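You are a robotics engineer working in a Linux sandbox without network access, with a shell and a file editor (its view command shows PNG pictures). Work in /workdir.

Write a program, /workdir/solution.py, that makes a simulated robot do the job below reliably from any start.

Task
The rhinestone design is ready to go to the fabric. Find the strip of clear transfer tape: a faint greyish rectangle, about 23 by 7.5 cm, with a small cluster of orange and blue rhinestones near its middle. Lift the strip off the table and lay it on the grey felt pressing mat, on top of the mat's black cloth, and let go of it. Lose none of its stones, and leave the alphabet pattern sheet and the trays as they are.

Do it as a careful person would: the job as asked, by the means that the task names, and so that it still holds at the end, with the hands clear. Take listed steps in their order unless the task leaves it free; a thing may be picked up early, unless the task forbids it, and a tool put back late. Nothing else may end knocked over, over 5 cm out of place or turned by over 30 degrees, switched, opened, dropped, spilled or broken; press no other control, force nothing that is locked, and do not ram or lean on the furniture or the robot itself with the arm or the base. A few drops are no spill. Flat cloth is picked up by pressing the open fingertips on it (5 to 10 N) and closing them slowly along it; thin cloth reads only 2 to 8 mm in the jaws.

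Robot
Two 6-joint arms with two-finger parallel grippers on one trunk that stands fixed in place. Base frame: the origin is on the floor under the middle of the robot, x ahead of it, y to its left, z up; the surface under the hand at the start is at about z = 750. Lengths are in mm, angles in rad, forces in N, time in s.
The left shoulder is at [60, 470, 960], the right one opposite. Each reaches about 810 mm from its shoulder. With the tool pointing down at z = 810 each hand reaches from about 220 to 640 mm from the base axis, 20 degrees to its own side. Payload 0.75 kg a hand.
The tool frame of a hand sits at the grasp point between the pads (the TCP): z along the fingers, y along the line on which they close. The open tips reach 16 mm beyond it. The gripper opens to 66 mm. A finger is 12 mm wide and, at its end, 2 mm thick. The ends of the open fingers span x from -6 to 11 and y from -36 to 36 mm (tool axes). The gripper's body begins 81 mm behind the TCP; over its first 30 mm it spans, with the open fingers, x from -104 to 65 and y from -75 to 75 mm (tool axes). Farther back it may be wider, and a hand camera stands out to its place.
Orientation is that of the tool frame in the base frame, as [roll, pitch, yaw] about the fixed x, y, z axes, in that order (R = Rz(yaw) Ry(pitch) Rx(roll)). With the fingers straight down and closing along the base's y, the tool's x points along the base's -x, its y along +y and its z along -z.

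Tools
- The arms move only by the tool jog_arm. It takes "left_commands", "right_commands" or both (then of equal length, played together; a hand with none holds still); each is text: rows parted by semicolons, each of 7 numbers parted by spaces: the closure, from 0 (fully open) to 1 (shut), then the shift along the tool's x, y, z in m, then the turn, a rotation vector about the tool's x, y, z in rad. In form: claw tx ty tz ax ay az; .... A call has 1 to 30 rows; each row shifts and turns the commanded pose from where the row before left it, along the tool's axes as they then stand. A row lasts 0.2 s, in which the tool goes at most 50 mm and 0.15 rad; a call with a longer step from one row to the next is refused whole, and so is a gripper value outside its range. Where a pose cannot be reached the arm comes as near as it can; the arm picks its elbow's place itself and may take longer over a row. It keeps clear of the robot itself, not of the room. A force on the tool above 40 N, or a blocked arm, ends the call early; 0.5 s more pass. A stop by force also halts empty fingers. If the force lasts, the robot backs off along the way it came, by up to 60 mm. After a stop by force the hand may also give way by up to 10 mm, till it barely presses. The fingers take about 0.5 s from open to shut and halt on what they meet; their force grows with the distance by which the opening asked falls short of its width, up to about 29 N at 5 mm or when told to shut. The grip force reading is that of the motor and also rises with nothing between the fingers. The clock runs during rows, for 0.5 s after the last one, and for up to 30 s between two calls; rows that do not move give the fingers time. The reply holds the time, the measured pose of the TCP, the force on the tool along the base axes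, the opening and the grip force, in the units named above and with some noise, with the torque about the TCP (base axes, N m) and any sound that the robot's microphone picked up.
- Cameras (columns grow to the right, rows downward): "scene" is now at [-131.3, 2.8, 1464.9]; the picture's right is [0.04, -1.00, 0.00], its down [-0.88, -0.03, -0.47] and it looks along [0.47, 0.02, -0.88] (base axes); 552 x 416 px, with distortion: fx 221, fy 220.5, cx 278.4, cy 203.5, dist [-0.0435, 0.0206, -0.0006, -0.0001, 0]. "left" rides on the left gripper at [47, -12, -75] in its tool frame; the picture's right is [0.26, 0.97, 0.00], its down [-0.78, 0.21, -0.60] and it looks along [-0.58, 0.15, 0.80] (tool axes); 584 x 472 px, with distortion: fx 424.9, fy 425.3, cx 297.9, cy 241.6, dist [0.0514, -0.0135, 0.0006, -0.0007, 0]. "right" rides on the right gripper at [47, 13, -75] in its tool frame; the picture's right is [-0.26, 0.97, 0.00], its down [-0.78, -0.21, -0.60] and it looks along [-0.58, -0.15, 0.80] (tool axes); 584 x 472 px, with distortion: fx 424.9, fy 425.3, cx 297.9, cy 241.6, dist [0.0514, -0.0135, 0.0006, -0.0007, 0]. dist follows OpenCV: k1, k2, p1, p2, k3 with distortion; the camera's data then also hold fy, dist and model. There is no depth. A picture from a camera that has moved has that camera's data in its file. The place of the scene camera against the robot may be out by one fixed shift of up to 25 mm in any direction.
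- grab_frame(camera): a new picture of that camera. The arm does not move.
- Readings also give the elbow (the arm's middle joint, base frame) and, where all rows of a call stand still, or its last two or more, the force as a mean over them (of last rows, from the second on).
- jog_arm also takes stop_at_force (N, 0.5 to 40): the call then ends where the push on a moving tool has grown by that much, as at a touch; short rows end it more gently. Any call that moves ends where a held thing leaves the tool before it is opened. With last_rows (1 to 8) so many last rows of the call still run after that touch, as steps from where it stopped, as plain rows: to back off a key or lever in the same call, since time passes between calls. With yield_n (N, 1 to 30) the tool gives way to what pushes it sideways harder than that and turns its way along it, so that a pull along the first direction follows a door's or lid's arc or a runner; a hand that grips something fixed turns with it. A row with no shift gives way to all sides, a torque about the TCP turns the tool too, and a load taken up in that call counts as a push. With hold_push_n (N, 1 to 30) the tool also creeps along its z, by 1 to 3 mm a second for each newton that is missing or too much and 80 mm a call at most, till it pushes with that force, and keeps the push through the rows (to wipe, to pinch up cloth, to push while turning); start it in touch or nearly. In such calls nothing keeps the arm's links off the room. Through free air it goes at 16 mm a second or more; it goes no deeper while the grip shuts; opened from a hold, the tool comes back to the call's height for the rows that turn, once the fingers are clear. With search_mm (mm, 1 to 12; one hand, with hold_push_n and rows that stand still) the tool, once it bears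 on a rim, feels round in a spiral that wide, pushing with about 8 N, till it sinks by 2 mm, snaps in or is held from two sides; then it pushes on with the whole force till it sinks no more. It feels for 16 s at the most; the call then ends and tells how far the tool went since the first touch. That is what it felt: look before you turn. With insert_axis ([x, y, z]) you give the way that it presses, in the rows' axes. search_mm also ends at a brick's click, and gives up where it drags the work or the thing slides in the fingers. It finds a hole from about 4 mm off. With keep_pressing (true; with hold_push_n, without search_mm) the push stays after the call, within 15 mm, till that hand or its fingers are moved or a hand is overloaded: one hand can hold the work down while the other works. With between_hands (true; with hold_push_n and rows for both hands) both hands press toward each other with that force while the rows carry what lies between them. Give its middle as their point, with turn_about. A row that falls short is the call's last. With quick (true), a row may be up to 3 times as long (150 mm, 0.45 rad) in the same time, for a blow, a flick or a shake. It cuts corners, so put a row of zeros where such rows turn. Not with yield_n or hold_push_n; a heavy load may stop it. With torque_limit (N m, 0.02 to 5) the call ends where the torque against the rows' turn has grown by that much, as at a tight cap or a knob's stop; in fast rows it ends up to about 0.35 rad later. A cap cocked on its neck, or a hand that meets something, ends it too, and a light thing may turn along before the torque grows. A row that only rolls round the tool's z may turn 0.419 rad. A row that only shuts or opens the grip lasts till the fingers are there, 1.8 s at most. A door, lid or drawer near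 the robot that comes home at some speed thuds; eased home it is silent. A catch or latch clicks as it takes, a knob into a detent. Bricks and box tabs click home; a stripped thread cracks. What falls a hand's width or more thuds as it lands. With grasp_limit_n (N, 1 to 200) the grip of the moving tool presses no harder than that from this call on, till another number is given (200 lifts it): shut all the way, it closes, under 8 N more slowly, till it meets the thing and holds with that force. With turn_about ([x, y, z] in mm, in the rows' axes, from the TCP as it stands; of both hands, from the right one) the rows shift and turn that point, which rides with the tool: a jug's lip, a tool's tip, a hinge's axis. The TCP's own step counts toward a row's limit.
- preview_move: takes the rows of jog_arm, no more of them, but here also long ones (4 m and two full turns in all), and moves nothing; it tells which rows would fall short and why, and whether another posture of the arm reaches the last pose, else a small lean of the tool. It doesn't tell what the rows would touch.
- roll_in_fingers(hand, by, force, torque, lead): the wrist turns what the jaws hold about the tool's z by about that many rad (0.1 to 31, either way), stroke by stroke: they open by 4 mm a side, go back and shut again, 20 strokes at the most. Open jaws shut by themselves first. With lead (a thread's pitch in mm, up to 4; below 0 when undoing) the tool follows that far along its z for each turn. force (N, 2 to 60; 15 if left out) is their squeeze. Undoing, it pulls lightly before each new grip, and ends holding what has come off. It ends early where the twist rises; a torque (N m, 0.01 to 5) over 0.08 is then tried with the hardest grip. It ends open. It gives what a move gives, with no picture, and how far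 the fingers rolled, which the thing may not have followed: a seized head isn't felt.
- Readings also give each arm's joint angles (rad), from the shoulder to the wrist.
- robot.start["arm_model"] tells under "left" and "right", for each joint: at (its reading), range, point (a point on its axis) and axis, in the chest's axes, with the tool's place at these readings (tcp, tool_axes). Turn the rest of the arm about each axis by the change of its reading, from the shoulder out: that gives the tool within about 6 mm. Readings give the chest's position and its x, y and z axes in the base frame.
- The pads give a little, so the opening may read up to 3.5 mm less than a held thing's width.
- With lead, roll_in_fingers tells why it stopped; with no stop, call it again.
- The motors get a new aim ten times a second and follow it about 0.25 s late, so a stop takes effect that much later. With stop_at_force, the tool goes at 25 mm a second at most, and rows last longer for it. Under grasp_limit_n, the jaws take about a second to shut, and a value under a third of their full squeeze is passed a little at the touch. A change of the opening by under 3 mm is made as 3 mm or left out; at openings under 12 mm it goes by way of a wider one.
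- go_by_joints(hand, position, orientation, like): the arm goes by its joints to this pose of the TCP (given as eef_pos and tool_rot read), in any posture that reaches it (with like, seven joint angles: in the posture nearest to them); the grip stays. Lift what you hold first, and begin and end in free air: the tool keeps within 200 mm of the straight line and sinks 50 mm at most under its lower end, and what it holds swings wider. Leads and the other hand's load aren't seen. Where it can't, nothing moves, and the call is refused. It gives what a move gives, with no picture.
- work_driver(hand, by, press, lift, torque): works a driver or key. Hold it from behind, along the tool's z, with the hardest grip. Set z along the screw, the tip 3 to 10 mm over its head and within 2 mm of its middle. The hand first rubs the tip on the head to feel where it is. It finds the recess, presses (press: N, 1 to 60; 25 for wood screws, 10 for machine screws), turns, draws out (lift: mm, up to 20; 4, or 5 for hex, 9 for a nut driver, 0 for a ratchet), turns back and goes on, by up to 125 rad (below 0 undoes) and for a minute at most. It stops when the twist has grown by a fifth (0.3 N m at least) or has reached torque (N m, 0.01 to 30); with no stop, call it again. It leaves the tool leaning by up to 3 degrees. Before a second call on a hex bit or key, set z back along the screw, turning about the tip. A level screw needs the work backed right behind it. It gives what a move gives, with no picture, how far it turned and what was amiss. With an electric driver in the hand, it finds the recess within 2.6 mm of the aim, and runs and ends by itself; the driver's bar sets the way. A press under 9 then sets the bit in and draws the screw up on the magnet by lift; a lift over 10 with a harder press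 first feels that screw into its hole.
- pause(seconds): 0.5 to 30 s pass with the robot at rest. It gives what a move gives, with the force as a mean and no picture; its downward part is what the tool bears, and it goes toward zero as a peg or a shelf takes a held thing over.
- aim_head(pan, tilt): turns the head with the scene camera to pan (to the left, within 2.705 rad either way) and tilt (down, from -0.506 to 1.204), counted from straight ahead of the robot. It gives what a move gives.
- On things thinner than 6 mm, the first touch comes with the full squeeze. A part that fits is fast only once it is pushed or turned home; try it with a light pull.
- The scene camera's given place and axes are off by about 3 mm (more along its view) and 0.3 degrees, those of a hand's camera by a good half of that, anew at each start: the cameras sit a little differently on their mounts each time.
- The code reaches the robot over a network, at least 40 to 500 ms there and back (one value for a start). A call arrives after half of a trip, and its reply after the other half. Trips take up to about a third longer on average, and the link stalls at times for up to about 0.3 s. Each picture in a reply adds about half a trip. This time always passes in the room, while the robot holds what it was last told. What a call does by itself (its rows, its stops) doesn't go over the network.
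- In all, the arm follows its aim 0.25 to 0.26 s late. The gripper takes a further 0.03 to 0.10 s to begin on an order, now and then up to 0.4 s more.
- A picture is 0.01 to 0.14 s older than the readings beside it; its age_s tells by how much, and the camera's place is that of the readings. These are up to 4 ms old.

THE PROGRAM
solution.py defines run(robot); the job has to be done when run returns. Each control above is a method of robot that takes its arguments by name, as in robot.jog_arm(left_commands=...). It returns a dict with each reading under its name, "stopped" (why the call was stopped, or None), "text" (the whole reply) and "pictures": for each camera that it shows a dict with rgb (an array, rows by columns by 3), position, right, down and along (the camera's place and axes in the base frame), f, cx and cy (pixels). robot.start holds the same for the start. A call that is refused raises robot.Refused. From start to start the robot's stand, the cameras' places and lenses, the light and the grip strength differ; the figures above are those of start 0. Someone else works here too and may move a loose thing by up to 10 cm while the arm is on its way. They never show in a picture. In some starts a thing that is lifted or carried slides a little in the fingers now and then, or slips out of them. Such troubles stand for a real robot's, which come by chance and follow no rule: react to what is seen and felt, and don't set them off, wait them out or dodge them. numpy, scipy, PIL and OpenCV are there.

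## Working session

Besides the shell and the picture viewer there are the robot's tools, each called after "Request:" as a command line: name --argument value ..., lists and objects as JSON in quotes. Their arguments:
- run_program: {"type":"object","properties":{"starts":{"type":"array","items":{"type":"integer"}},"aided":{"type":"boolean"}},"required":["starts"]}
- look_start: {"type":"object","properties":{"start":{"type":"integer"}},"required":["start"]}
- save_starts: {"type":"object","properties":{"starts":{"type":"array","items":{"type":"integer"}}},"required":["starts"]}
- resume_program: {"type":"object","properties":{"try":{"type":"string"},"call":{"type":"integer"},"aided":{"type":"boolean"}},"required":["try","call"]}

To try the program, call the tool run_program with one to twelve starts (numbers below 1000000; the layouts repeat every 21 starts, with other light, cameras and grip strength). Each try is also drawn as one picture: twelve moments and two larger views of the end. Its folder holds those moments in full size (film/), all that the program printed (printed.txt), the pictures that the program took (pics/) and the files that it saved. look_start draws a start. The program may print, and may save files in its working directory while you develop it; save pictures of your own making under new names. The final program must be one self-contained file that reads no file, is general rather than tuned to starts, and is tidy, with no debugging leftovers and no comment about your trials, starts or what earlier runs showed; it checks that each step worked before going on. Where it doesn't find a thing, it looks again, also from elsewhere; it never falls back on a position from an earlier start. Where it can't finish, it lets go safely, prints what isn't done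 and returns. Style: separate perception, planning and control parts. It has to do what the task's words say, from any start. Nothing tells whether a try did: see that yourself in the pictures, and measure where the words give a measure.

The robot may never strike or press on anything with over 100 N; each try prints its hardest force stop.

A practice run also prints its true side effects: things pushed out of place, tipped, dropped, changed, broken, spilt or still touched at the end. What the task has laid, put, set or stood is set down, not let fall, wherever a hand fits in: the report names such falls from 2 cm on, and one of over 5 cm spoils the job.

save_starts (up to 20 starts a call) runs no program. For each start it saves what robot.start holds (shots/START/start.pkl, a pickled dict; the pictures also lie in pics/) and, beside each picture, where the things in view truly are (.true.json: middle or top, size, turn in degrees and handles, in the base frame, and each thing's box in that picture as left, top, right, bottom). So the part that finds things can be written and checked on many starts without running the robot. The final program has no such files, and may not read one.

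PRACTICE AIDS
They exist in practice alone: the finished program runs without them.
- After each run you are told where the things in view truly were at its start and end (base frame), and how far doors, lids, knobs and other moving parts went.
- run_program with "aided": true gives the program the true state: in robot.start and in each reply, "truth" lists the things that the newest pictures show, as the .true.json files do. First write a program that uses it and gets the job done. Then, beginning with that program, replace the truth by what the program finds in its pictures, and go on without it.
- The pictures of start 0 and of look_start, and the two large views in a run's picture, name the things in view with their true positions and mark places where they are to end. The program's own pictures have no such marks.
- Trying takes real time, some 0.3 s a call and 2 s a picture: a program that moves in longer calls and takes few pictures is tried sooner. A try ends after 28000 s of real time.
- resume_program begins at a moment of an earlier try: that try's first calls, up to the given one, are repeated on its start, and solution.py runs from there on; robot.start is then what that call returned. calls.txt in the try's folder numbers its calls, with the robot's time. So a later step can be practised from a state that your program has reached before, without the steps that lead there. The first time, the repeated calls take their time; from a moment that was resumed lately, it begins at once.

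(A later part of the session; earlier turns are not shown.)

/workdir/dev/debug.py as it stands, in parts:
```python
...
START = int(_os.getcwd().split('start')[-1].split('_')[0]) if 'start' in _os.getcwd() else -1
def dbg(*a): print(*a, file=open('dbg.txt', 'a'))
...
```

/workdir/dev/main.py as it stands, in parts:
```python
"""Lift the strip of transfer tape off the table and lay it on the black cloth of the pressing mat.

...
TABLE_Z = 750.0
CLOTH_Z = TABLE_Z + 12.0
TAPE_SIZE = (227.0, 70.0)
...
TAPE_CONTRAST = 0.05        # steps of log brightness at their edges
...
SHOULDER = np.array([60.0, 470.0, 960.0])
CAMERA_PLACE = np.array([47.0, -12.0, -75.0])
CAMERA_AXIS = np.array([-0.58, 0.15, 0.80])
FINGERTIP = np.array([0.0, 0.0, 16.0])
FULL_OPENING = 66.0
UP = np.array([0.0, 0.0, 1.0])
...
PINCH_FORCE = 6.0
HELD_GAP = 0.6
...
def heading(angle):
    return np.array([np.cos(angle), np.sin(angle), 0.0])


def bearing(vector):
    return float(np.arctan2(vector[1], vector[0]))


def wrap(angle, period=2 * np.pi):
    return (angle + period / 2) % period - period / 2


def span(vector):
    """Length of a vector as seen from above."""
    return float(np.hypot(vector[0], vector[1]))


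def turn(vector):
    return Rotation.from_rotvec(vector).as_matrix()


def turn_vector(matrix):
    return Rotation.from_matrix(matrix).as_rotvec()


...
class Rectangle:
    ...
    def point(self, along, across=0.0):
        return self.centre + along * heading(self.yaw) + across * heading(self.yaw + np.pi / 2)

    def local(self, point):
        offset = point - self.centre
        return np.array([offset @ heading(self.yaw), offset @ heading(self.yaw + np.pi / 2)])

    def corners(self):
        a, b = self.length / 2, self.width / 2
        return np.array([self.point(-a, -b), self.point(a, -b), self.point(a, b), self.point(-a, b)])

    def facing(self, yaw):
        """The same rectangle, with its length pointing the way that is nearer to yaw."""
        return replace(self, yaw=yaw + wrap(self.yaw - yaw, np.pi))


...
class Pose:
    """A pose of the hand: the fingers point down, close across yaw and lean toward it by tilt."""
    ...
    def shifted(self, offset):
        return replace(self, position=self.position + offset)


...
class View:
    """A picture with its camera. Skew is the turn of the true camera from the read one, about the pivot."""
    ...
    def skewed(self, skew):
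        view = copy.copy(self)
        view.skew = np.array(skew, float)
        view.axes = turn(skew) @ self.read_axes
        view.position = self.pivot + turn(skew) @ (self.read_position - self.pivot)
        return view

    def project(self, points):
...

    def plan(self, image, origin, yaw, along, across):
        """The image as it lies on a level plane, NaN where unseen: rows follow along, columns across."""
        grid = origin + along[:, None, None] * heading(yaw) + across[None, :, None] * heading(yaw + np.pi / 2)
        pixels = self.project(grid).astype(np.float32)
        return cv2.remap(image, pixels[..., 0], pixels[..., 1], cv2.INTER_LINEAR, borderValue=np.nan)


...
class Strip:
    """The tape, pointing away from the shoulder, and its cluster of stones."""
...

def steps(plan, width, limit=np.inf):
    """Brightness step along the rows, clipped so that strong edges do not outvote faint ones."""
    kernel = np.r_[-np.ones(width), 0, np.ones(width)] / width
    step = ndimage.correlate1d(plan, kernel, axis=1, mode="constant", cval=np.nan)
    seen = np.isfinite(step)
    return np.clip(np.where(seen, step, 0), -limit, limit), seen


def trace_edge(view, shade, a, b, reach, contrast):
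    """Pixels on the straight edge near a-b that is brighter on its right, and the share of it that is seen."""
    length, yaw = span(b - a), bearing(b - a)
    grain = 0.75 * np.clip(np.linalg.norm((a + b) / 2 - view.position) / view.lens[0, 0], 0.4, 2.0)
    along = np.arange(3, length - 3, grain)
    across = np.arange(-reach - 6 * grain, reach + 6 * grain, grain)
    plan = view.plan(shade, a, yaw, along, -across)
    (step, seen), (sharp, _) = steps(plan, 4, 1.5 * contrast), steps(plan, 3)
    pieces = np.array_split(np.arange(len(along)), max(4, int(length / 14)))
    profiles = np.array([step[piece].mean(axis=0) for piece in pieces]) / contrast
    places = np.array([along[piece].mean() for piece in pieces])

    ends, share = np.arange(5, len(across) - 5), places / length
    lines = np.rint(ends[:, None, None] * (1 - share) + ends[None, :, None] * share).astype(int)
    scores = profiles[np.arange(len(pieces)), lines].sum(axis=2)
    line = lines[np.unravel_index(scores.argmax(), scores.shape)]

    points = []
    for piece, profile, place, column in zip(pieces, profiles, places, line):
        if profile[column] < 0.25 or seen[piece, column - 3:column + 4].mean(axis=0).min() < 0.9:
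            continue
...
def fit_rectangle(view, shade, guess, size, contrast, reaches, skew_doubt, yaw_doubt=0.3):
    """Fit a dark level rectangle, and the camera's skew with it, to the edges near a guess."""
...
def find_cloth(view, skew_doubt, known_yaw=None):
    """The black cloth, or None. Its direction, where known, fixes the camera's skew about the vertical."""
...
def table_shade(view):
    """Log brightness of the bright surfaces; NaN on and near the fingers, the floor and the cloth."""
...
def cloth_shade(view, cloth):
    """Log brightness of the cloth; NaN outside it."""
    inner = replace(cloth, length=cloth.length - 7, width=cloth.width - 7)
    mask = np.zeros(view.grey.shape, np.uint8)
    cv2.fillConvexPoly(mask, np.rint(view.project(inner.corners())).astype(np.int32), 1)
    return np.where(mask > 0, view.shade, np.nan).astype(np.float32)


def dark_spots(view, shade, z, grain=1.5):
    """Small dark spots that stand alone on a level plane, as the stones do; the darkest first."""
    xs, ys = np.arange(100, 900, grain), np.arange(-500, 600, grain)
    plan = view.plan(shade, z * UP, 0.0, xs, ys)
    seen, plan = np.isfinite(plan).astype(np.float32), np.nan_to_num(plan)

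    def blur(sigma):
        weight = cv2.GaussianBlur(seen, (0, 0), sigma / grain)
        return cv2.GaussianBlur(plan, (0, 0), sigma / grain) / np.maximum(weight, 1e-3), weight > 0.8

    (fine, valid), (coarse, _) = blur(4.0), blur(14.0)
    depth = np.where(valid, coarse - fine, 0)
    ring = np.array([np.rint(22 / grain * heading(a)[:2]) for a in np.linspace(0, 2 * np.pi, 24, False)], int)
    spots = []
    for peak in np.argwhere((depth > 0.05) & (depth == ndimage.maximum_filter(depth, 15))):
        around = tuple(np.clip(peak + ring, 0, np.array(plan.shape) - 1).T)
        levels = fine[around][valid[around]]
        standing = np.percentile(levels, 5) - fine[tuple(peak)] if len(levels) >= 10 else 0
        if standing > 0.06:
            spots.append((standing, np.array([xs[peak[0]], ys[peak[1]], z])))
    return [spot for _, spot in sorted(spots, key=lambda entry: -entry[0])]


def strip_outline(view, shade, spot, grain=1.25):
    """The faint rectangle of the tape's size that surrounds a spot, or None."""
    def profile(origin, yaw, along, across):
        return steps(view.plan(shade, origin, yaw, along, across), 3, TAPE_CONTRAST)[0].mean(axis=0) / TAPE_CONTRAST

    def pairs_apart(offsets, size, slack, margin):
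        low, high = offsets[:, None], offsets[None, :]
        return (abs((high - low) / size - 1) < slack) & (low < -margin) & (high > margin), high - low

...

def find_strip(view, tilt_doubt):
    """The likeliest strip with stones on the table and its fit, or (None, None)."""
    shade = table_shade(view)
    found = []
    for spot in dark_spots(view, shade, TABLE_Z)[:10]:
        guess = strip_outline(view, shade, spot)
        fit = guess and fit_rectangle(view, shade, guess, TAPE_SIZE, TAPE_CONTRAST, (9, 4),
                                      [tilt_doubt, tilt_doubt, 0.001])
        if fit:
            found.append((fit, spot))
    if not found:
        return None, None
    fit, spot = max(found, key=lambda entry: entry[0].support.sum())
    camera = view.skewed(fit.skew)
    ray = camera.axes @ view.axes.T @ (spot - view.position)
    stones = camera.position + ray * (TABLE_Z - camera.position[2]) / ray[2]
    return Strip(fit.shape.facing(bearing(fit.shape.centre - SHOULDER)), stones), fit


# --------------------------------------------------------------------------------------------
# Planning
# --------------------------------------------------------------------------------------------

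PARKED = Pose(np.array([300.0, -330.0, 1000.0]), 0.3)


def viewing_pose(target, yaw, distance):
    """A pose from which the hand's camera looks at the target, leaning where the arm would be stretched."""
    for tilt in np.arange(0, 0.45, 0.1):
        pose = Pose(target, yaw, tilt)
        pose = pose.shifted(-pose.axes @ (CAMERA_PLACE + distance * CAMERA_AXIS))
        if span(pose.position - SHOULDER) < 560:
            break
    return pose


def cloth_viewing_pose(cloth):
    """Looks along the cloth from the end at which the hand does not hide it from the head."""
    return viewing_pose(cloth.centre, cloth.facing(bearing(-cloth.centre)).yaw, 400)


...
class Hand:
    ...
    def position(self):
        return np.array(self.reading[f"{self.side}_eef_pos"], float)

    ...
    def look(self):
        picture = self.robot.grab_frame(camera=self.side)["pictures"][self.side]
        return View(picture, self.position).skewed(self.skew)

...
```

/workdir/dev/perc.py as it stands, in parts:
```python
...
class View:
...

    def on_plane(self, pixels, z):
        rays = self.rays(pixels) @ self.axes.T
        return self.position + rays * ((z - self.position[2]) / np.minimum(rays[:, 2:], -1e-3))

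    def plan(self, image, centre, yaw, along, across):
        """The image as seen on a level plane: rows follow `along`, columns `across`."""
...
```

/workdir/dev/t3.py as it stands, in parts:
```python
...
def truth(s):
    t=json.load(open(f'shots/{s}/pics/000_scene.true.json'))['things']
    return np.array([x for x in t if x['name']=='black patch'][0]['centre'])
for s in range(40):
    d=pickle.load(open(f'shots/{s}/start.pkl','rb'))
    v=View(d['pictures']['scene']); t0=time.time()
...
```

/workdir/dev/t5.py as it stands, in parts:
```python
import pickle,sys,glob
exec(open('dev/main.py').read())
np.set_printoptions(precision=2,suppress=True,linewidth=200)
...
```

```bash
cd /workdir; cat > dev/t6.py <<'EOF'
exec(open('dev/main.py').read())
import pickle,json
from multiprocessing import Pool
np.set_printoptions(precision=1,suppress=True,linewidth=200)
def one(s):
    st=pickle.load(open(f'shots/{s}/start.pkl','rb'))
    c=np.array([x for x in json.load(open(f'shots/{s}/pics/000_scene.true.json'))['things'] if x['name']=='transfer tape'][0]['centre'])
    out=[]
    for side in ('right','left'):
        strip,fit=find_strip(View(st['pictures'][side],st[side+'_eef_pos']),0.05)
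        if strip: out.append((span(strip.shape.centre-c)<30,s,side,fit.support,fit.shape.length,fit.shape.width))
    return out
res=sum(Pool(4).map(one,range(40)),[])
for ok in (True,False):
    r=sorted([x for x in res if x[0]==ok],key=lambda x:x[3].sum()*(1 if ok else -1))
    print(ok,len(r))
    for x in r[:10]: print('  ',x[1],x[2],x[3],'%.1f %.0f %.0f'%(x[3].sum(),x[4],x[5]))
EOF
python3 dev/t6.py; nproc
```

```text
True 35
   0 right [0.5 0.  0.8 1. ] 2.3 226 68
   24 right [0.6 0.  0.8 1. ] 2.3 227 69
   37 right [0.6 0.  0.8 1. ] 2.4 227 69
   22 right [0.6 0.  0.8 1. ] 2.4 227 69
   35 right [0.5 0.  0.9 1. ] 2.4 227 68
   1 right [0.7 0.  0.8 1. ] 2.5 227 69
   11 right [0.7 0.  0.8 1. ] 2.5 227 68
   13 right [0.8 0.  0.8 1. ] 2.6 227 68
   19 right [0.7 0.  0.9 1. ] 2.6 227 69
   14 right [0.8 0.  0.9 1. ] 2.7 227 68
False 45
   34 right [0.6 1.  0.4 0.8] 2.9 246 71
   32 right [0.7 1.  0.5 0.6] 2.8 250 75
   9 right [0.6 0.8 0.5 0.6] 2.5 223 70
   7 right [0.3 0.5 0.2 1. ] 2.0 250 67
   36 right [0.7 0.  0.3 1. ] 2.0 225 68
   25 left [0.2 0.8 0.  1. ] 1.9 262 70
   12 left [0.9 1.  0.  0. ] 1.9 227 70
   6 left [0.8 1.  0.  0. ] 1.8 228 70
   33 left [1.  0.8 0.  0. ] 1.8 227 70
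   28 left [1.  0.8 0.  0. ] 1.8 227 70
2
```

```bash
cd /workdir; cat > dev/t7.py <<'EOF'
exec(open('dev/main.py').read())
import pickle,json
ims=[]
for s in (34,32,9,7,36,25):
    st=pickle.load(open(f'shots/{s}/start.pkl','rb')); side='left' if s==25 else 'right'
    v=View(st['pictures'][side],st[side+'_eef_pos'])
    strip,fit=find_strip(v,0.05); v=v.skewed(fit.skew)
    im=v.rgb[...,::-1].copy()
    cv2.polylines(im,[v.project(strip.shape.corners()).round().astype(np.int32)],True,(0,0,255),1)
    cv2.circle(im,tuple(v.project(strip.stones[None])[0].round().astype(int)),12,(0,255,0),1)
    ims.append(im)
cv2.imwrite('v.png',cv2.resize(np.vstack([np.hstack(ims[:3]),np.hstack(ims[3:])]),None,fx=0.85,fy=0.85,interpolation=cv2.INTER_AREA))
EOF
python3 dev/t7.py
```

```text
(no output)
```

View /workdir/v.png

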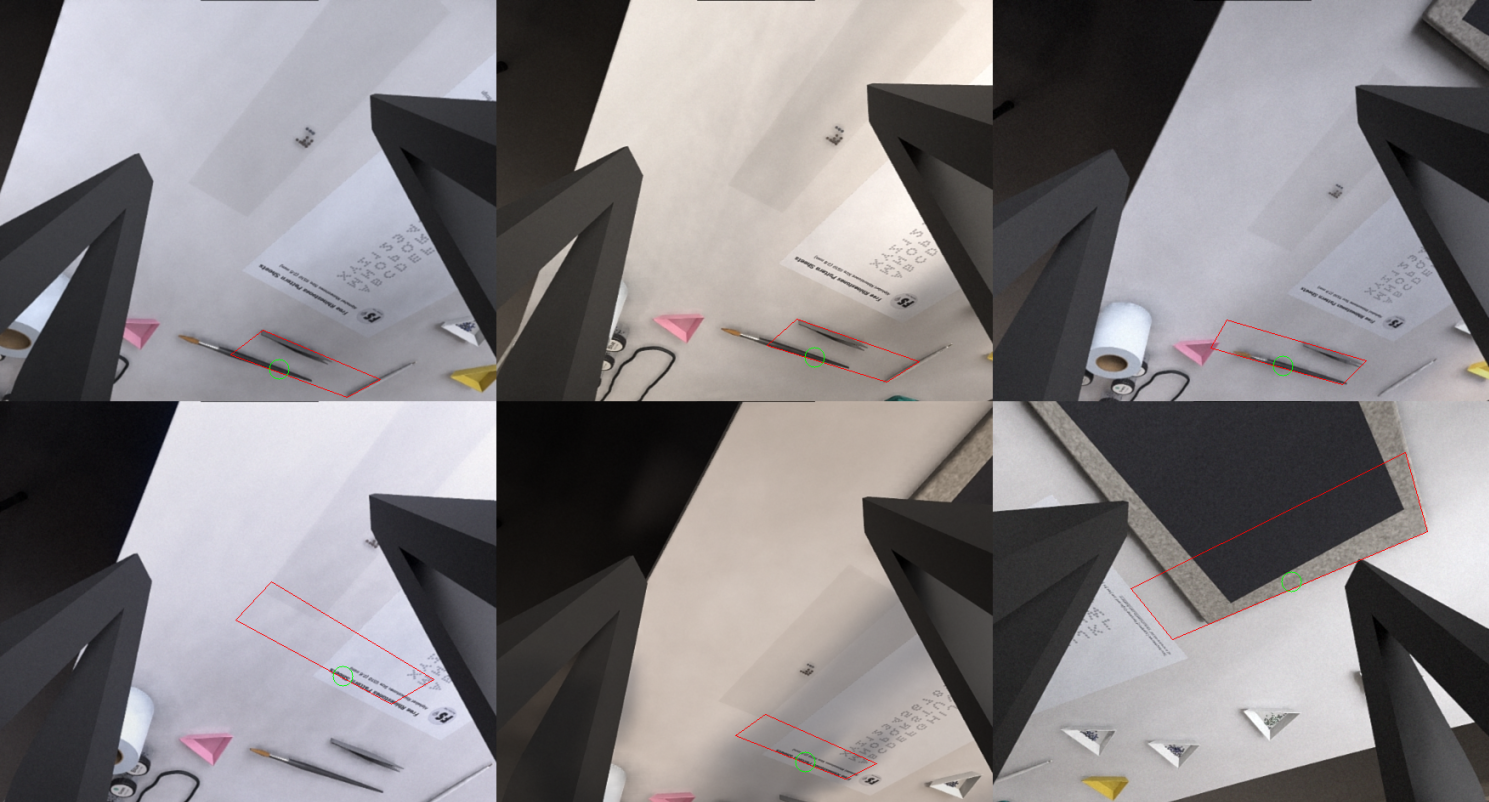

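```bash
cd /workdir; python3 - <<'EOF'
src=open('dev/main.py').read()
a=src.index("def dark_spots"); b=src.index("def strip_outline")
src=src[:a]+'''def dark_marks(plan, grain):
    """How much darker each point is than its surroundings; shadows and other wide patches do not count."""
    seen = np.isfinite(plan)
    plan = np.where(seen, plan, -9).astype(np.float32)
    size = 2 * int(10 / grain) + 1
    marks = cv2.morphologyEx(plan, cv2.MORPH_BLACKHAT, cv2.getStructuringElement(cv2.MORPH_ELLIPSE, (size, size)))
    weight = cv2.GaussianBlur(seen.astype(np.float32), (0, 0), 4 / grain)
    marks = cv2.GaussianBlur(marks * seen, (0, 0), 4 / grain) / np.maximum(weight, 1e-3)
    return np.where(weight > 0.8, marks, np.nan)


def lone_spots(view, shade, z, grain=1.5):
    """Small dark spots that stand alone on a level plane, as the stones do; the darkest first."""
    xs, ys = np.arange(100, 900, grain), np.arange(-500, 600, grain)
    marks = dark_marks(view.plan(shade, z * UP, 0.0, xs, ys), grain)
    depth = np.nan_to_num(marks)
    ring = np.array([np.rint(22 / grain * heading(a)[:2]) for a in np.linspace(0, 2 * np.pi, 48, False)], int)
    spots = []
    for peak in np.argwhere((depth > 0.06) & (depth == ndimage.maximum_filter(depth, 15))):
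        around = marks[tuple(np.clip(peak + ring, 0, np.array(marks.shape) - 1).T)]
        around = around[np.isfinite(around)]
        if len(around) >= 20:
            standing = marks[tuple(peak)] - around.max()
            if standing > max(0.05, around.max() - np.median(around)):
                spots.append((standing, np.array([xs[peak[0]], ys[peak[1]], z])))
    return [spot for _, spot in sorted(spots, key=lambda entry: -entry[0])]


def is_plain(view, shade, shape, stones, grain=1.5):
    """Whether the inside of the rectangle is seen, and bare but for the stones."""
    along = np.arange(-shape.length / 2, shape.length / 2, grain)
    across = np.arange(-shape.width / 2, shape.width / 2, grain)
    marks = dark_marks(view.plan(shade, shape.centre, shape.yaw, along, across), grain)
    a, b = shape.local(stones)
    marks = marks[np.isfinite(marks) & (np.hypot(along[:, None] - a, across[None, :] - b) > 22)]
    return marks.size > 0.4 * along.size * across.size and np.percentile(marks, 95) - np.median(marks) < 0.035


'''+src[b:]
src=src.replace('dark_spots(view, shade, TABLE_Z)','lone_spots(view, shade, TABLE_Z)').replace("        if fit:\n            found.append","        if fit and is_plain(view.skewed(fit.skew), shade, fit.shape, spot):\n            found.append")
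open('dev/main.py','w').write(src)
EOF
time python3 dev/t6.py
```

```text
True 39
   0 right [0.5 0.  0.8 1. ] 2.3 226 68
   24 right [0.6 0.  0.8 1. ] 2.3 227 69
   7 right [0.6 0.  0.8 1. ] 2.4 226 68
   9 right [0.6 0.  0.8 1. ] 2.4 227 68
   37 right [0.6 0.  0.8 1. ] 2.4 227 69
   22 right [0.6 0.  0.8 1. ] 2.4 227 69
   35 right [0.5 0.  0.9 1. ] 2.4 227 68
   1 right [0.7 0.  0.8 1. ] 2.5 227 69
   11 right [0.7 0.  0.8 1. ] 2.5 227 68
   32 right [0.7 0.  0.8 1. ] 2.5 227 68
False 2
   36 right [0.7 0.  0.6 0. ] 1.3 227 69
   14 left [0.2 0.  0.2 0. ] 0.5 227 66
real	0m17.265s
user	0m31.447s
sys	0m1.775s
```

```bash
cd /workdir; cat > dev/t8.py <<'EOF'
exec(open('dev/main.py').read())
import pickle,json
np.set_printoptions(precision=2,suppress=True,linewidth=200)
st=pickle.load(open(f'shots/36/start.pkl','rb'))
c=np.array([x for x in json.load(open(f'shots/36/pics/000_scene.true.json'))['things'] if x['name']=='transfer tape'][0]['centre'])
v=View(st['pictures']['right'],st['right_eef_pos']); sh=table_shade(v)
print(c)
for p in lone_spots(v,sh,750):
    o=strip_outline(v,sh,p); print(p,o)
    if o: print(fit_rectangle(v,sh,o,TAPE_SIZE,TAPE_CONTRAST,(9,4),[.05,.05,.001]))
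ims=[v.rgb[...,::-1]]
s=np.nan_to_num(sh); hp=s-cv2.GaussianBlur(s,(0,0),4); ims.append(np.dstack([np.clip(128+hp*2500,0,255)]*3).astype(np.uint8))
cv2.imwrite('v.png',np.hstack(ims))
EOF
python3 dev/t8.py
```

```text
[515. -38. 750.]
[770.5  -2.  750. ] Rectangle(centre=array([779.11,  33.68, 750.  ]), yaw=np.float64(0.5846852994181004), length=np.float64(188.75), width=np.float64(70.0))
Fit(shape=Rectangle(centre=array([775.17,  51.53, 750.  ]), yaw=np.float64(0.6749806874587073), length=np.float64(226.7930264616016), width=np.float64(66.35261512156332)), skew=array([-0.  ,  0.02, -0.  ]), support=array([0.38, 0.  , 0.12, 0.75]))
[533.5 -51.5 750. ] Rectangle(centre=array([545.61, -33.15, 750.  ]), yaw=np.float64(2.299471289502529), length=np.float64(198.75), width=np.float64(60.0))
Fit(shape=Rectangle(centre=array([563.64, -12.56, 750.  ]), yaw=np.float64(2.4239256717351343), length=np.float64(227.00000075810973), width=np.float64(69.40749010787444)), skew=array([-0.09, -0.11, -0.  ]), support=array([0.69, 0.  , 0.62, 0.  ]))
[ 790. -131.  750.] Rectangle(centre=array([ 786.99, -103.15,  750.  ]), yaw=np.float64(2.574360646691636), length=np.float64(190.0), width=np.float64(58.75))
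Fit(shape=Rectangle(centre=array([ 833.85, -114.69,  750.  ]), yaw=np.float64(2.6892898259266564), length=np.float64(225.7850277842204), width=np.float64(67.73341110006008)), skew=array([-0.03, -0.03,  0.  ]), support=array([0.25, 0.5 , 0.38, 0.  ]))
[ 761.5 -269.   750. ] None
```

View /workdir/v.png

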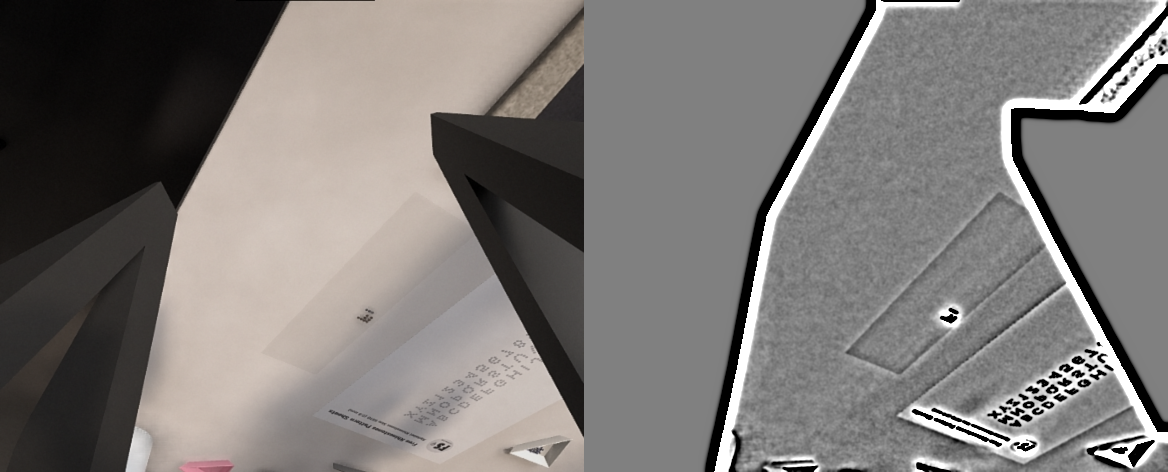

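```bash
cd /workdir; python3 - <<'EOF'
src=open('dev/main.py').read()
a=src.index("def steps("); b=src.index("def trace_edge")
src=src[:a]+'''def steps(plan, width, limit=np.inf):
    """Brightness step along the rows, less the slope of soft shadows; clipped, lest strong edges outvote faint ones."""
    kernel = np.r_[-np.ones(width), 0, np.ones(width)] / width
    step = ndimage.correlate1d(plan, kernel, axis=1, mode="constant", cval=np.nan)
    seen = np.isfinite(step)
    step = np.where(seen, step, 0)
    slope, weight = (ndimage.uniform_filter1d(part, 7 * width, axis=1, mode="constant")
                     for part in (np.clip(step, -2 * limit, 2 * limit), seen.astype(np.float32)))
    return np.clip(step - slope / np.maximum(weight, 0.1), -limit, limit) * seen, seen


'''+src[b:]
open('dev/main.py','w').write(src)
EOF
python3 dev/t8.py; time python3 dev/t6.py
```

```text
[515. -38. 750.]
[770.5  -2.  750. ] Rectangle(centre=array([795.9 ,  41.06, 750.  ]), yaw=np.float64(0.29670597283903605), length=np.float64(251.25), width=np.float64(77.5))
Fit(shape=Rectangle(centre=array([759.51,  19.54, 750.  ]), yaw=np.float64(0.30658677591831685), length=np.float64(228.06167176989288), width=np.float64(75.42976591592742)), skew=array([-0.1 ,  0.03,  0.  ]), support=array([0.25, 0.  , 0.12, 0.6 ]))
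[533.5 -51.5 750. ] Rectangle(centre=array([506.62, -55.82, 750.  ]), yaw=np.float64(2.2863813201125716), length=np.float64(218.75), width=np.float64(63.75))
Fit(shape=Rectangle(centre=array([521.27, -54.31, 750.  ]), yaw=np.float64(2.301625145272001), length=np.float64(228.1869727247943), width=np.float64(68.29858204233541)), skew=array([ 0.01, -0.03, -0.  ]), support=array([0.81, 0.5 , 1.  , 1.  ]))
[ 790. -131.  750.] Rectangle(centre=array([ 762.41, -109.14,  750.  ]), yaw=np.float64(0.7941248096574199), length=np.float64(260.0), width=np.float64(80.0))
None
[ 761.5 -269.   750. ] None
True 40
   12 right [0.8 0.  0.8 0.5] 2.0 226 67
   0 right [0.3 0.  0.8 1. ] 2.1 227 68
   9 right [0.4 0.  0.8 1. ] 2.1 227 69
   24 right [0.5 0.  0.7 1. ] 2.2 227 69
   15 right [0.5 0.  1.  0.8] 2.2 227 68
   37 right [0.4 0.  0.8 1. ] 2.2 227 69
   1 right [0.6 0.  0.7 1. ] 2.3 226 68
   7 right [0.5 0.  0.8 1. ] 2.3 227 68
   22 right [0.6 0.  0.8 1. ] 2.4 227 69
   35 right [0.4 0.  0.9 1. ] 2.4 227 68
False 2
   5 left [0.3 0.  0.1 0. ] 0.4 227 69
   3 left [0.1 0.  0.1 0. ] 0.2 227 70
real	0m19.905s
user	0m36.789s
sys	0m1.760s
```

```bash
cd /workdir; python3 - <<'EOF'
src=open('dev/main.py').read()
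a=src.index("def find_strip(")
src=src[:a]+'''def find_strip(view, tilt_doubt):
    """The likeliest strip with stones on the table and its fit, or (None, None)."""
    shade = table_shade(view)
    found = []
    for spot in lone_spots(view, shade, TABLE_Z)[:8]:
        guess = strip_outline(view, shade, spot)
        fit = guess and fit_rectangle(view, shade, guess, TAPE_SIZE, TAPE_CONTRAST, (9, 4),
                                      [tilt_doubt, tilt_doubt, 0.001])
        if fit and fit.support.sum() > 1.2:
            camera = view.skewed(fit.skew)
            stones = camera.on_plane(view.project(spot[None]), TABLE_Z)[0]
            if is_plain(camera, shade, fit.shape, stones):
                found.append((Strip(fit.shape.facing(bearing(fit.shape.centre - SHOULDER)), stones), fit))
    return max(found, key=lambda entry: entry[1].support.sum(), default=(None, None))


def stones_near(view, place, within):
    """The cluster of stones on the table, if it is seen this near to the place."""
    spots = lone_spots(view, table_shade(view), TABLE_Z)
    return next((spot for spot in spots if span(spot - place) < within), None)


def strip_on_cloth(view, cloth):
    """The stones on the cloth, told by their orange, and the fit of the strip around them; None for what is not seen."""
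    shade = cloth_shade(view, cloth)
    colours = np.log(cv2.GaussianBlur(view.rgb.astype(np.float32), (0, 0), 1.0) + 5)
    blueness = np.where(np.isfinite(shade), colours[..., 2] - colours[..., 0], np.nan).astype(np.float32)
    spots = lone_spots(view, blueness, CLOTH_Z)
    if not spots:
        return None, None
    guess = strip_outline(view, shade, spots[0])
    return spots[0], guess and fit_rectangle(view, shade, guess, TAPE_SIZE, TAPE_CONTRAST, (7, 4), [0.001] * 3)


# --------------------------------------------------------------------------------------------
# Planning
# --------------------------------------------------------------------------------------------

PARKED = Pose(np.array([300.0, -330.0, 1000.0]), 0.3)

# The hand's way from the hanging strip to the flat one: (ahead of, above) its last place, in free lengths of strip.
DRAPE = [(0.92, 1.1), (0.86, 0.92), (0.72, 0.74), (0.5, 0.56), (0.27, 0.32), (0.12, 0.13), (0.04, 0.03), (0.01, 0.01)]


def viewing_pose(target, yaw, distance):
    """A pose from which the hand's camera looks at the target, leaning where the arm would be stretched."""
    for tilt in np.arange(0, 0.45, 0.1):
        pose = Pose(target, yaw, tilt)
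        pose = pose.shifted(-pose.axes @ (CAMERA_PLACE + distance * CAMERA_AXIS))
        if span(pose.position - SHOULDER) < 560:
            break
    return pose


def strip_viewing_pose(shape):
    """Looks along the strip, so that all of it shows between the open fingers."""
    return viewing_pose(shape.centre, shape.yaw, 330)


def cloth_viewing_pose(cloth):
    """Looks along the cloth from the end at which the hand does not hide it from the head."""
    return viewing_pose(cloth.centre, cloth.facing(bearing(-cloth.centre)).yaw, 400)


def search_poses():
    """Views that together cover the table within the hand's reach."""
    below_shoulder = np.array([*SHOULDER[:2], TABLE_Z])
    for reach, bearings in ((680, range(-60, 1, 15)), (480, range(0, -61, -20))):
        for yaw in np.radians(bearings):
            yield viewing_pose(below_shoulder + reach * heading(yaw), yaw, 400)


def pinch_poses(shape, inset):
    """Poses with the fingertips on the strip's near end, closing across it, from upright to far leaning."""
    for tilt in np.arange(0.2, 0.75, 0.1):
        pose = Pose(shape.point(inset - shape.length / 2), shape.yaw, tilt)
        yield pose.shifted(-pose.axes @ FINGERTIP)


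@dataclass
class Hold:
    """The strip as it lay and the hand as it stood when it took hold."""
    strip: Strip
    pose: Pose

    @property
    def free_length(self):
        return self.strip.shape.length / 2 - self.strip.shape.local(self.pose.position)[0]

    def carried(self, point, goal):
        """Where a point that goes with the strip is when the strip lies flat at the goal."""
        shape = self.strip.shape
        return goal.point(*shape.local(point)) + (point[2] - shape.centre[2]) * UP

    def drape(self, goal):
        """Poses that set the hanging end down at the goal's far end and lay the rest back from there."""
        last = Pose(self.carried(self.pose.position, goal),
                    self.pose.yaw + goal.yaw - self.strip.shape.yaw, self.pose.tilt)
        return [last.shifted(self.free_length * (ahead * heading(goal.yaw) + above * UP)) for ahead, above in DRAPE]


def overhang(shape, cloth):
    """How far the strip reaches beyond the cloth's edges; below zero it lies within them."""
    return max((abs(cloth.local(corner)) - [cloth.length / 2, cloth.width / 2]).max() for corner in shape.corners())


# --------------------------------------------------------------------------------------------
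# Control
# --------------------------------------------------------------------------------------------

class Unfinished(Exception):
    """The job cannot be carried on."""


class Hand:
    """One arm and its gripper. Moves start from the measured pose, since the soft joints trail their command."""

    def __init__(self, robot, side):
        self.robot, self.side, self.reading = robot, side, robot.start
        self.shoulder = SHOULDER if side == "left" else SHOULDER * [1, -1, 1]
        self.closure = 0.0
        self.bend = np.zeros(3)

    def radial(self, position):
        return bearing(position - self.shoulder)

    def skew_at(self, position):
        """The turn of the true hand from the read one; it goes round with the arm's plane."""
        return turn(self.radial(position) * UP) @ self.bend

    def learn_skew(self, skew):
        self.bend = turn(-self.radial(self.position) * UP) @ skew

    @property
    def position(self):
        return np.array(self.reading[f"{self.side}_eef_pos"], float)

    @property
    def read_axes(self):
        return Rotation.from_euler("xyz", self.reading[f"{self.side}_tool_rot"]).as_matrix()

    @property
    def axes(self):
        return turn(self.skew_at(self.position)) @ self.read_axes

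    @property
    def pose(self):
        yaw = bearing(self.axes[:, 1]) - np.pi / 2
        return Pose(self.position, yaw, float(np.arcsin(self.axes[:, 2] @ heading(yaw))))

    @property
    def holding(self):
        return self.closure == 1 and self.reading[f"{self.side}_finger_gap"] > HELD_GAP

    def look(self):
        picture = self.robot.grab_frame(camera=self.side)["pictures"][self.side]
        return View(picture, self.position).skewed(self.skew_at(self.position))

    def rows_to(self, goal, step):
        """Rows along a straight line, turning the way round that keeps the wrist clear of its stops."""
        def wound(pose):
            return self.radial(pose.position) + wrap(pose.yaw - self.radial(pose.position))

        start, end = self.read_axes, turn(-self.skew_at(goal.position)) @ goal.axes
        shift, spin = goal.position - self.position, wound(goal) - wound(self.pose)
        lean = turn_vector((turn(spin * UP) @ start).T @ end)
        count = int(np.ceil(max(np.linalg.norm(shift) / step, (abs(spin) + np.linalg.norm(lean)) / 0.12, 1)))
        path = [turn(share * spin * UP) @ start @ turn(share * lean) for share in np.linspace(0, 1, count + 1)]
        return [[self.closure, *(a.T @ shift / count / 1000), *turn_vector(a.T @ b)] for a, b in zip(path, path[1:])]

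    def commands(self, rows):
        return {f"{self.side}_commands": "; ".join(" ".join(f"{value:.5f}" for value in row) for row in rows)}

    def jog(self, rows, **options):
        """Play the rows; tells whether they ran to their end."""
        for first in range(0, len(rows), 30):
            self.reading = self.robot.jog_arm(**self.commands(rows[first:first + 30]), **options)
            if self.reading["stopped"]:
                return False
        return True

    def move(self, goal, step=35.0):
        return self.jog(self.rows_to(goal, step))

    def settle(self, goal, step=35.0, within=25.0):
        """Move, and make up for what the arm falls short; tells whether it got there."""
        for _ in range(3):
            self.move(goal, step)
            if np.linalg.norm(goal.position - self.position) < within:
                return True
            step = min(step, 20.0)
        return False

    def rise(self, z):
        """Go straight up till the hand is at least this high."""
        start = self.pose
        for _ in range(3):
            if self.position[2] < z:
                self.move(start.shifted((z + 20 - start.position[2]) * UP), 22.0)

    def can_reach(self, goal):
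        rows = self.rows_to(goal, 49.0)[:30]
        return f"{self.side} hand would fall short" not in self.robot.preview_move(**self.commands(rows))

    def grip(self, closures, push=None):
        """Go through the closures, one a row, while pressing straight down with the push if there is one."""
        options = {}
        if push:
            options = {"hold_push_n": push, "insert_axis": [float(value) for value in self.axes.T @ -UP]}
        self.closure = closures[-1]
        return self.jog([[closure, 0, 0, 0, 0, 0, 0] for closure in closures], **options)


def closure_for(opening):
    return 1 - opening / FULL_OPENING


# --------------------------------------------------------------------------------------------
# The job
# --------------------------------------------------------------------------------------------

class Job:
    def __init__(self, robot):
        self.robot = robot
        self.hand = Hand(robot, "left")
        self.head_offset = np.zeros(3)
        self.hold = None

    def run(self):
        hints = self.first_hints()
        self.park_other_hand()
        cloth = self.locate_cloth()
        for attempt in range(4):
            strip = self.locate_strip(hints)
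            hints = [strip]
            if self.pinch(strip) and self.lift():
                self.lay(cloth)
            self.release()
            if self.hold and self.inspect():
                return
        raise Unfinished("the strip does not lie on the cloth")

    def park_other_hand(self):
        other = Hand(self.robot, "right")
        other.settle(PARKED, within=50)
        self.hand.reading = other.reading

    def first_hints(self):
        start = self.robot.start
        found = [find_strip(View(start["pictures"][side], start[f"{side}_eef_pos"]), 0.05) for side in ("right", "left")]
        return [strip for strip, _ in found if strip]

    def cloth_from_head(self):
        fit = find_cloth(View(self.robot.grab_frame(camera="scene")["pictures"]["scene"]), 0.004)
        return fit and replace(fit.shape, centre=fit.shape.centre + self.head_offset)

    def locate_cloth(self):
        rough = self.cloth_from_head()
        self.hand.closure = 0.0
        self.hand.settle(cloth_viewing_pose(rough))
        rough = self.cloth_from_head()
        self.cloth_view = self.hand.look()
        fit = find_cloth(self.cloth_view, 0.05, rough.yaw)
        self.cloth_view = self.cloth_view.skewed(fit.skew)
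        self.hand.learn_skew(fit.skew)
        self.head_offset += fit.shape.centre - rough.centre
        return fit.shape

    def locate_strip(self, hints):
        self.hand.closure = 0.0
        for pose in [*(strip_viewing_pose(hint.shape) for hint in hints), *search_poses()]:
            for _ in range(3):
                self.hand.settle(pose)
                strip, fit = find_strip(self.hand.look(), 0.015)
                if strip is None:
                    break
                better = strip_viewing_pose(strip.shape)
                if span(better.position - pose.position) < 45 and fit.support.min() > 0.3 and fit.support.sum() > 2.6:
                    self.hand.learn_skew(fit.skew)
                    return strip
                pose = better
        raise Unfinished("the strip was not found")

    def pinch(self, strip):
        hand = self.hand
        self.hold = None
        pose = next((pose for pose in pinch_poses(strip.shape, PINCH_INSET) if hand.can_reach(pose.shifted(-30 * UP))), None)
        if pose is None:
            raise Unfinished("the strip lies out of reach")
        hand.move(pose.shifted(90 * UP), 25)
        hand.move(pose.shifted(50 * UP), 15)
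        stones = stones_near(hand.look(), strip.stones, 14)
        if stones is None:
            return False
        shift = stones - strip.stones
        strip, pose = Strip(replace(strip.shape, centre=strip.shape.centre + shift), stones), pose.shifted(shift)
        hand.closure = closure_for(PINCH_OPENING)
        hand.move(pose.shifted(25 * UP), 8)
        hand.move(pose.shifted(12 * UP), 5)
        hand.grip([hand.closure] * 10, PINCH_FORCE)
        hand.grip([*np.linspace(hand.closure, 0.92, 5)[1:], 1], PINCH_FORCE)
        if hand.holding:
            self.hold = Hold(strip, hand.pose)
        return hand.holding

    def lift(self):
        for height in (30, self.hold.free_length):
            self.hand.rise(self.hold.pose.position[2] + height)
            if not self.hand.holding:
                return False
        return True

    def lay(self, cloth):
        hand = self.hand
        for _ in range(3):
            first, *path = self.hold.drape(cloth.facing(self.hold.strip.shape.yaw))
            hand.settle(first, 25)
            seen = self.cloth_from_head()
            if seen is None or np.abs(seen.facing(cloth.yaw).corners() - cloth.corners()).max() < 6:
                break
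            cloth = seen
        for pose in path:
            if not hand.holding:
                return
            hand.move(pose, 12)

    def release(self):
        if self.hand.closure > 0:
            if RELEASE_PUSH:
                self.hand.grip([1] * 4, RELEASE_PUSH)
                self.hand.grip([*np.linspace(0.92, closure_for(PINCH_OPENING + 4), 5), closure_for(PINCH_OPENING + 4)], RELEASE_PUSH)
            else:
                self.hand.grip([0.85, 0.7, 0.55, 0.55])
        self.hand.rise(CLOTH_Z + 100)

    def inspect(self):
        cloth = self.locate_cloth()
        stones, fit = strip_on_cloth(self.cloth_view, cloth)
        if stones is None:
            return False
        expected = self.hold.carried(self.hold.strip.stones, cloth.facing(self.hold.strip.shape.yaw))
        dbg("   * inspect", stones, "off", cloth.facing(self.hold.strip.shape.yaw).local(stones - expected + cloth.centre), fit and (fit.shape.centre, round(np.degrees(fit.shape.yaw)), round(fit.shape.length), fit.support, overhang(fit.shape, cloth)))
        return True


RELEASE_PUSH = 0


def run(robot):
    Job(robot).run()
'''
src=src.replace('''    def plan(self, image,''','''    def on_plane(self, pixels, z):
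        rays = self.rays(pixels) @ self.axes.T
        return self.position + rays * (z - self.position[2]) / rays[:, 2:]

    def plan(self, image,''')
open('dev/main.py','w').write(src)
EOF
cat > dev/var.py <<'EOF'
PINCH_OPENING, PINCH_INSET, RELEASE_PUSH = {0:(14,20,0),1:(16,20,0),2:(20,20,6),3:(16,20,4),4:(12,20,0),5:(20,35,0),6:(20,12,4),7:(14,30,0),8:(20,20,0),9:(24,20,3),10:(20,20,0),11:(16,12,0)}[START%100]
EOF
cat dev/main.py dev/debug.py dev/var.py > solution.py
cat > dev/t5.py <<'EOF'
import pickle,sys,glob
exec(open('dev/main.py').read())
np.set_printoptions(precision=2,suppress=True,linewidth=200)
for s in range(4):
    log=pickle.load(open(f'runs/010_start{s}/log.pkl','rb'))
    L=[x for x in log if 'left' in x[1]['pictures']]
    for k in (0,-2):
        tag,rep,last=L[k]
        v=View(rep['pictures']['left'],last['left_eef_pos'])
        f=find_cloth(v,0.05,np.radians(50)); v=v.skewed(f.skew)
        st,ft=strip_on_cloth(v,f.shape)
        t=[x for x in rep['truth'] if x['name']=='transfer tape']
        print(s,k,st,t[0]['centre'],ft and (ft.shape.centre,np.degrees(ft.shape.yaw).round(),round(ft.shape.length),ft.support,overhang(ft.shape,f.shape)))
    tag,rep,last=L[2]; v=View(rep['pictures']['left'],last['left_eef_pos'])
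    tag,rep,last=L[1]; v1=View(rep['pictures']['left'],last['left_eef_pos'])
    st,ft=find_strip(v1,0.05); v=v.skewed(ft.skew)
    print('  hover',stones_near(v,st.stones,14)-st.stones, st.shape.local(st.stones),ft.support)
EOF
python3 dev/t5.py | sed 's/array//g;s/np.float64//g'
```

```text
0 0 None [515.0, -38.0, 750.0] None
0 -2 [406. 205. 762.] [400.0, 236.0, 766.0] (([401.17, 232.63, 762.  ]), (44.0), 225, ([0.69, 0.5 , 0.75, 0.75]), (-9.327814500627213))
  hover [-1.08  1.56  0.  ] [16.73 23.13] [0.94 1.   1.   1.  ]
1 0 None [480.0, -73.0, 750.0] None
1 -2 [386.5 164.5 762. ] [377.0, 191.0, 766.0] (([376.49, 189.16, 762.  ]), (53.0), 220, ([0.67, 0.5 , 0.73, 0.5 ]), (-11.902750959634531))
  hover [-0.69  2.13  0.  ] [15.31 21.92] [0.88 1.   1.   1.  ]
2 0 None [445.0, -38.0, 750.0] None
2 -2 [344.5 214.  762. ] [336.0, 241.0, 766.0] (([334.58, 237.13, 762.  ]), (44.0), 217, ([0.53, 0.5 , 0.67, 0.5 ]), (-8.713178076677451))
  hover [-5.45  1.99  0.  ] [15.11 22.  ] [0.94 1.   1.   1.  ]
3 0 None [515.0, -38.0, 750.0] None
3 -2 [410.5 205.  762. ] [407.0, 232.0, 766.0] (([405.27, 230.53, 762.  ]), (44.0), 223, ([0.6 , 0.75, 0.6 , 0.5 ]), (-8.688330595321347))
  hover [-2.26  2.98  0.  ] [16.14 22.66] [0.88 1.   1.   0.  ]
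```

```bash
cd /workdir; cat > dev/t9.py <<'EOF'
import pickle,sys,glob
exec(open('dev/main.py').read())
np.set_printoptions(precision=2,suppress=True,linewidth=200)
log=pickle.load(open(f'runs/010_start3/log.pkl','rb'))
L=[x for x in log if 'left' in x[1]['pictures']]
tag,rep,last=L[1]; v=View(rep['pictures']['left'],last['left_eef_pos'])
sh=table_shade(v); p=lone_spots(v,sh,750)[0]; o=strip_outline(v,sh,p); print(p,o)
ft=fit_rectangle(v,sh,o,TAPE_SIZE,TAPE_CONTRAST,(9,4),[.05,.05,.001]); print(ft)
along=np.arange(-190,190,1.25)
pr=steps(v.plan(sh,o.centre,o.yaw-np.pi/2,np.arange(-29,29,1.25),along),3,TAPE_CONTRAST)[0].mean(0)/TAPE_CONTRAST
print([(a,round(float(x),2)) for a,x in zip(along.tolist(),pr) if abs(x)>0.3])
s=np.nan_to_num(sh); hp=s-cv2.GaussianBlur(s,(0,0),4); im=v.rgb[...,::-1].copy()
cv2.polylines(im,[v.project(o.corners()).round().astype(np.int32)],True,(0,0,255),1)
cv2.imwrite('v.png',np.hstack([im,np.dstack([np.clip(128+hp*2500,0,255)]*3).astype(np.uint8)]))
EOF
python3 dev/t9.py
```

```text
[539.5 -29.  750. ] Rectangle(centre=array([511.93, -32.22, 750.  ]), yaw=np.float64(2.3125612588924866), length=np.float64(220.0), width=np.float64(67.5))
Fit(shape=Rectangle(centre=array([518.7 , -38.72, 750.  ]), yaw=np.float64(2.324508741476248), length=np.float64(226.76290852562536), width=np.float64(68.21800768488035)), skew=array([-0.02, -0.02,  0.  ]), support=array([0.88, 1.  , 1.  , 0.  ]))
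[(-112.5, -0.36), (-111.25, -0.48), (-110.0, -0.5), (-108.75, -0.4), (107.5, 0.39), (108.75, 0.66), (110.0, 0.76), (111.25, 0.64), (112.5, 0.4), (131.25, -0.32), (132.5, -0.68), (133.75, -0.92), (135.0, -0.98), (136.25, -0.38)]
```

```bash
cd /workdir; python3 - <<'EOF'
src=open('dev/main.py').read()
src=src.replace("across = np.arange(-reach - 6 * grain, reach + 6 * grain, grain)","margin = 20\n    across = np.arange(-reach - margin * grain, reach + margin * grain, grain)")
src=src.replace("ends, share = np.arange(5, len(across) - 5), places / length","ends, share = np.arange(margin, len(across) - margin), places / length")
src=src.replace("uniform_filter1d(part, 7 * width,","uniform_filter1d(part, 8 * width + 1,")
open('dev/main.py','w').write(src)
EOF
python3 dev/t5.py | sed 's/array//g;s/np.float64//g'; python3 dev/t6.py; cat dev/main.py dev/debug.py dev/var.py > solution.py
```

```text
0 0 None [515.0, -38.0, 750.0] None
0 -2 [406.  206.5 762. ] [400.0, 236.0, 766.0] (([401.26, 232.69, 762.  ]), (45.0), 225, ([0.81, 1.  , 0.81, 1.  ]), (-9.202805486833554))
  hover [-1.06  1.61  0.  ] [16.73 23.13] [0.94 1.   1.   1.  ]
1 0 None [480.0, -73.0, 750.0] None
1 -2 [386.5 164.5 762. ] [377.0, 191.0, 766.0] (([376.89, 189.82, 762.  ]), (53.0), 220, ([0.6 , 0.5 , 0.67, 1.  ]), (-10.714135942582018))
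  hover [-0.8   2.19  0.  ] [15.3  21.92] [0.88 1.   1.   1.  ]
2 0 None [445.0, -38.0, 750.0] None
2 -2 [344.5 214.  762. ] [336.0, 241.0, 766.0] (([334.9 , 236.85, 762.  ]), (45.0), 217, ([0.73, 0.5 , 0.73, 0.5 ]), (-8.908978504213707))
  hover [-5.28  1.99  0.  ] [15.11 21.98] [0.94 1.   1.   1.  ]
3 0 None [515.0, -38.0, 750.0] None
3 -2 [410.5 205.  762. ] [407.0, 232.0, 766.0] (([405.15, 230.95, 762.  ]), (44.0), 223, ([0.67, 0.75, 0.53, 1.  ]), (-8.763576094284659))
  hover [-2.11  2.92  0.  ] [15.4  22.66] [0.88 1.   1.   1.  ]
True 40
   24 right [0.5 0.  0.8 1. ] 2.2 227 69
   37 right [0.4 0.  0.8 1. ] 2.2 227 69
   0 right [0.5 0.  0.8 1. ] 2.3 226 68
   9 right [0.5 0.  0.8 1. ] 2.3 227 68
   35 right [0.4 0.  0.9 1. ] 2.3 227 68
   7 right [0.6 0.  0.8 1. ] 2.4 227 68
   22 right [0.6 0.  0.8 1. ] 2.4 227 69
   1 right [0.6 0.  0.8 1. ] 2.4 226 69
   11 right [0.6 0.  0.8 1. ] 2.4 227 69
   32 right [0.6 0.  0.8 1. ] 2.4 227 68
False 0
```

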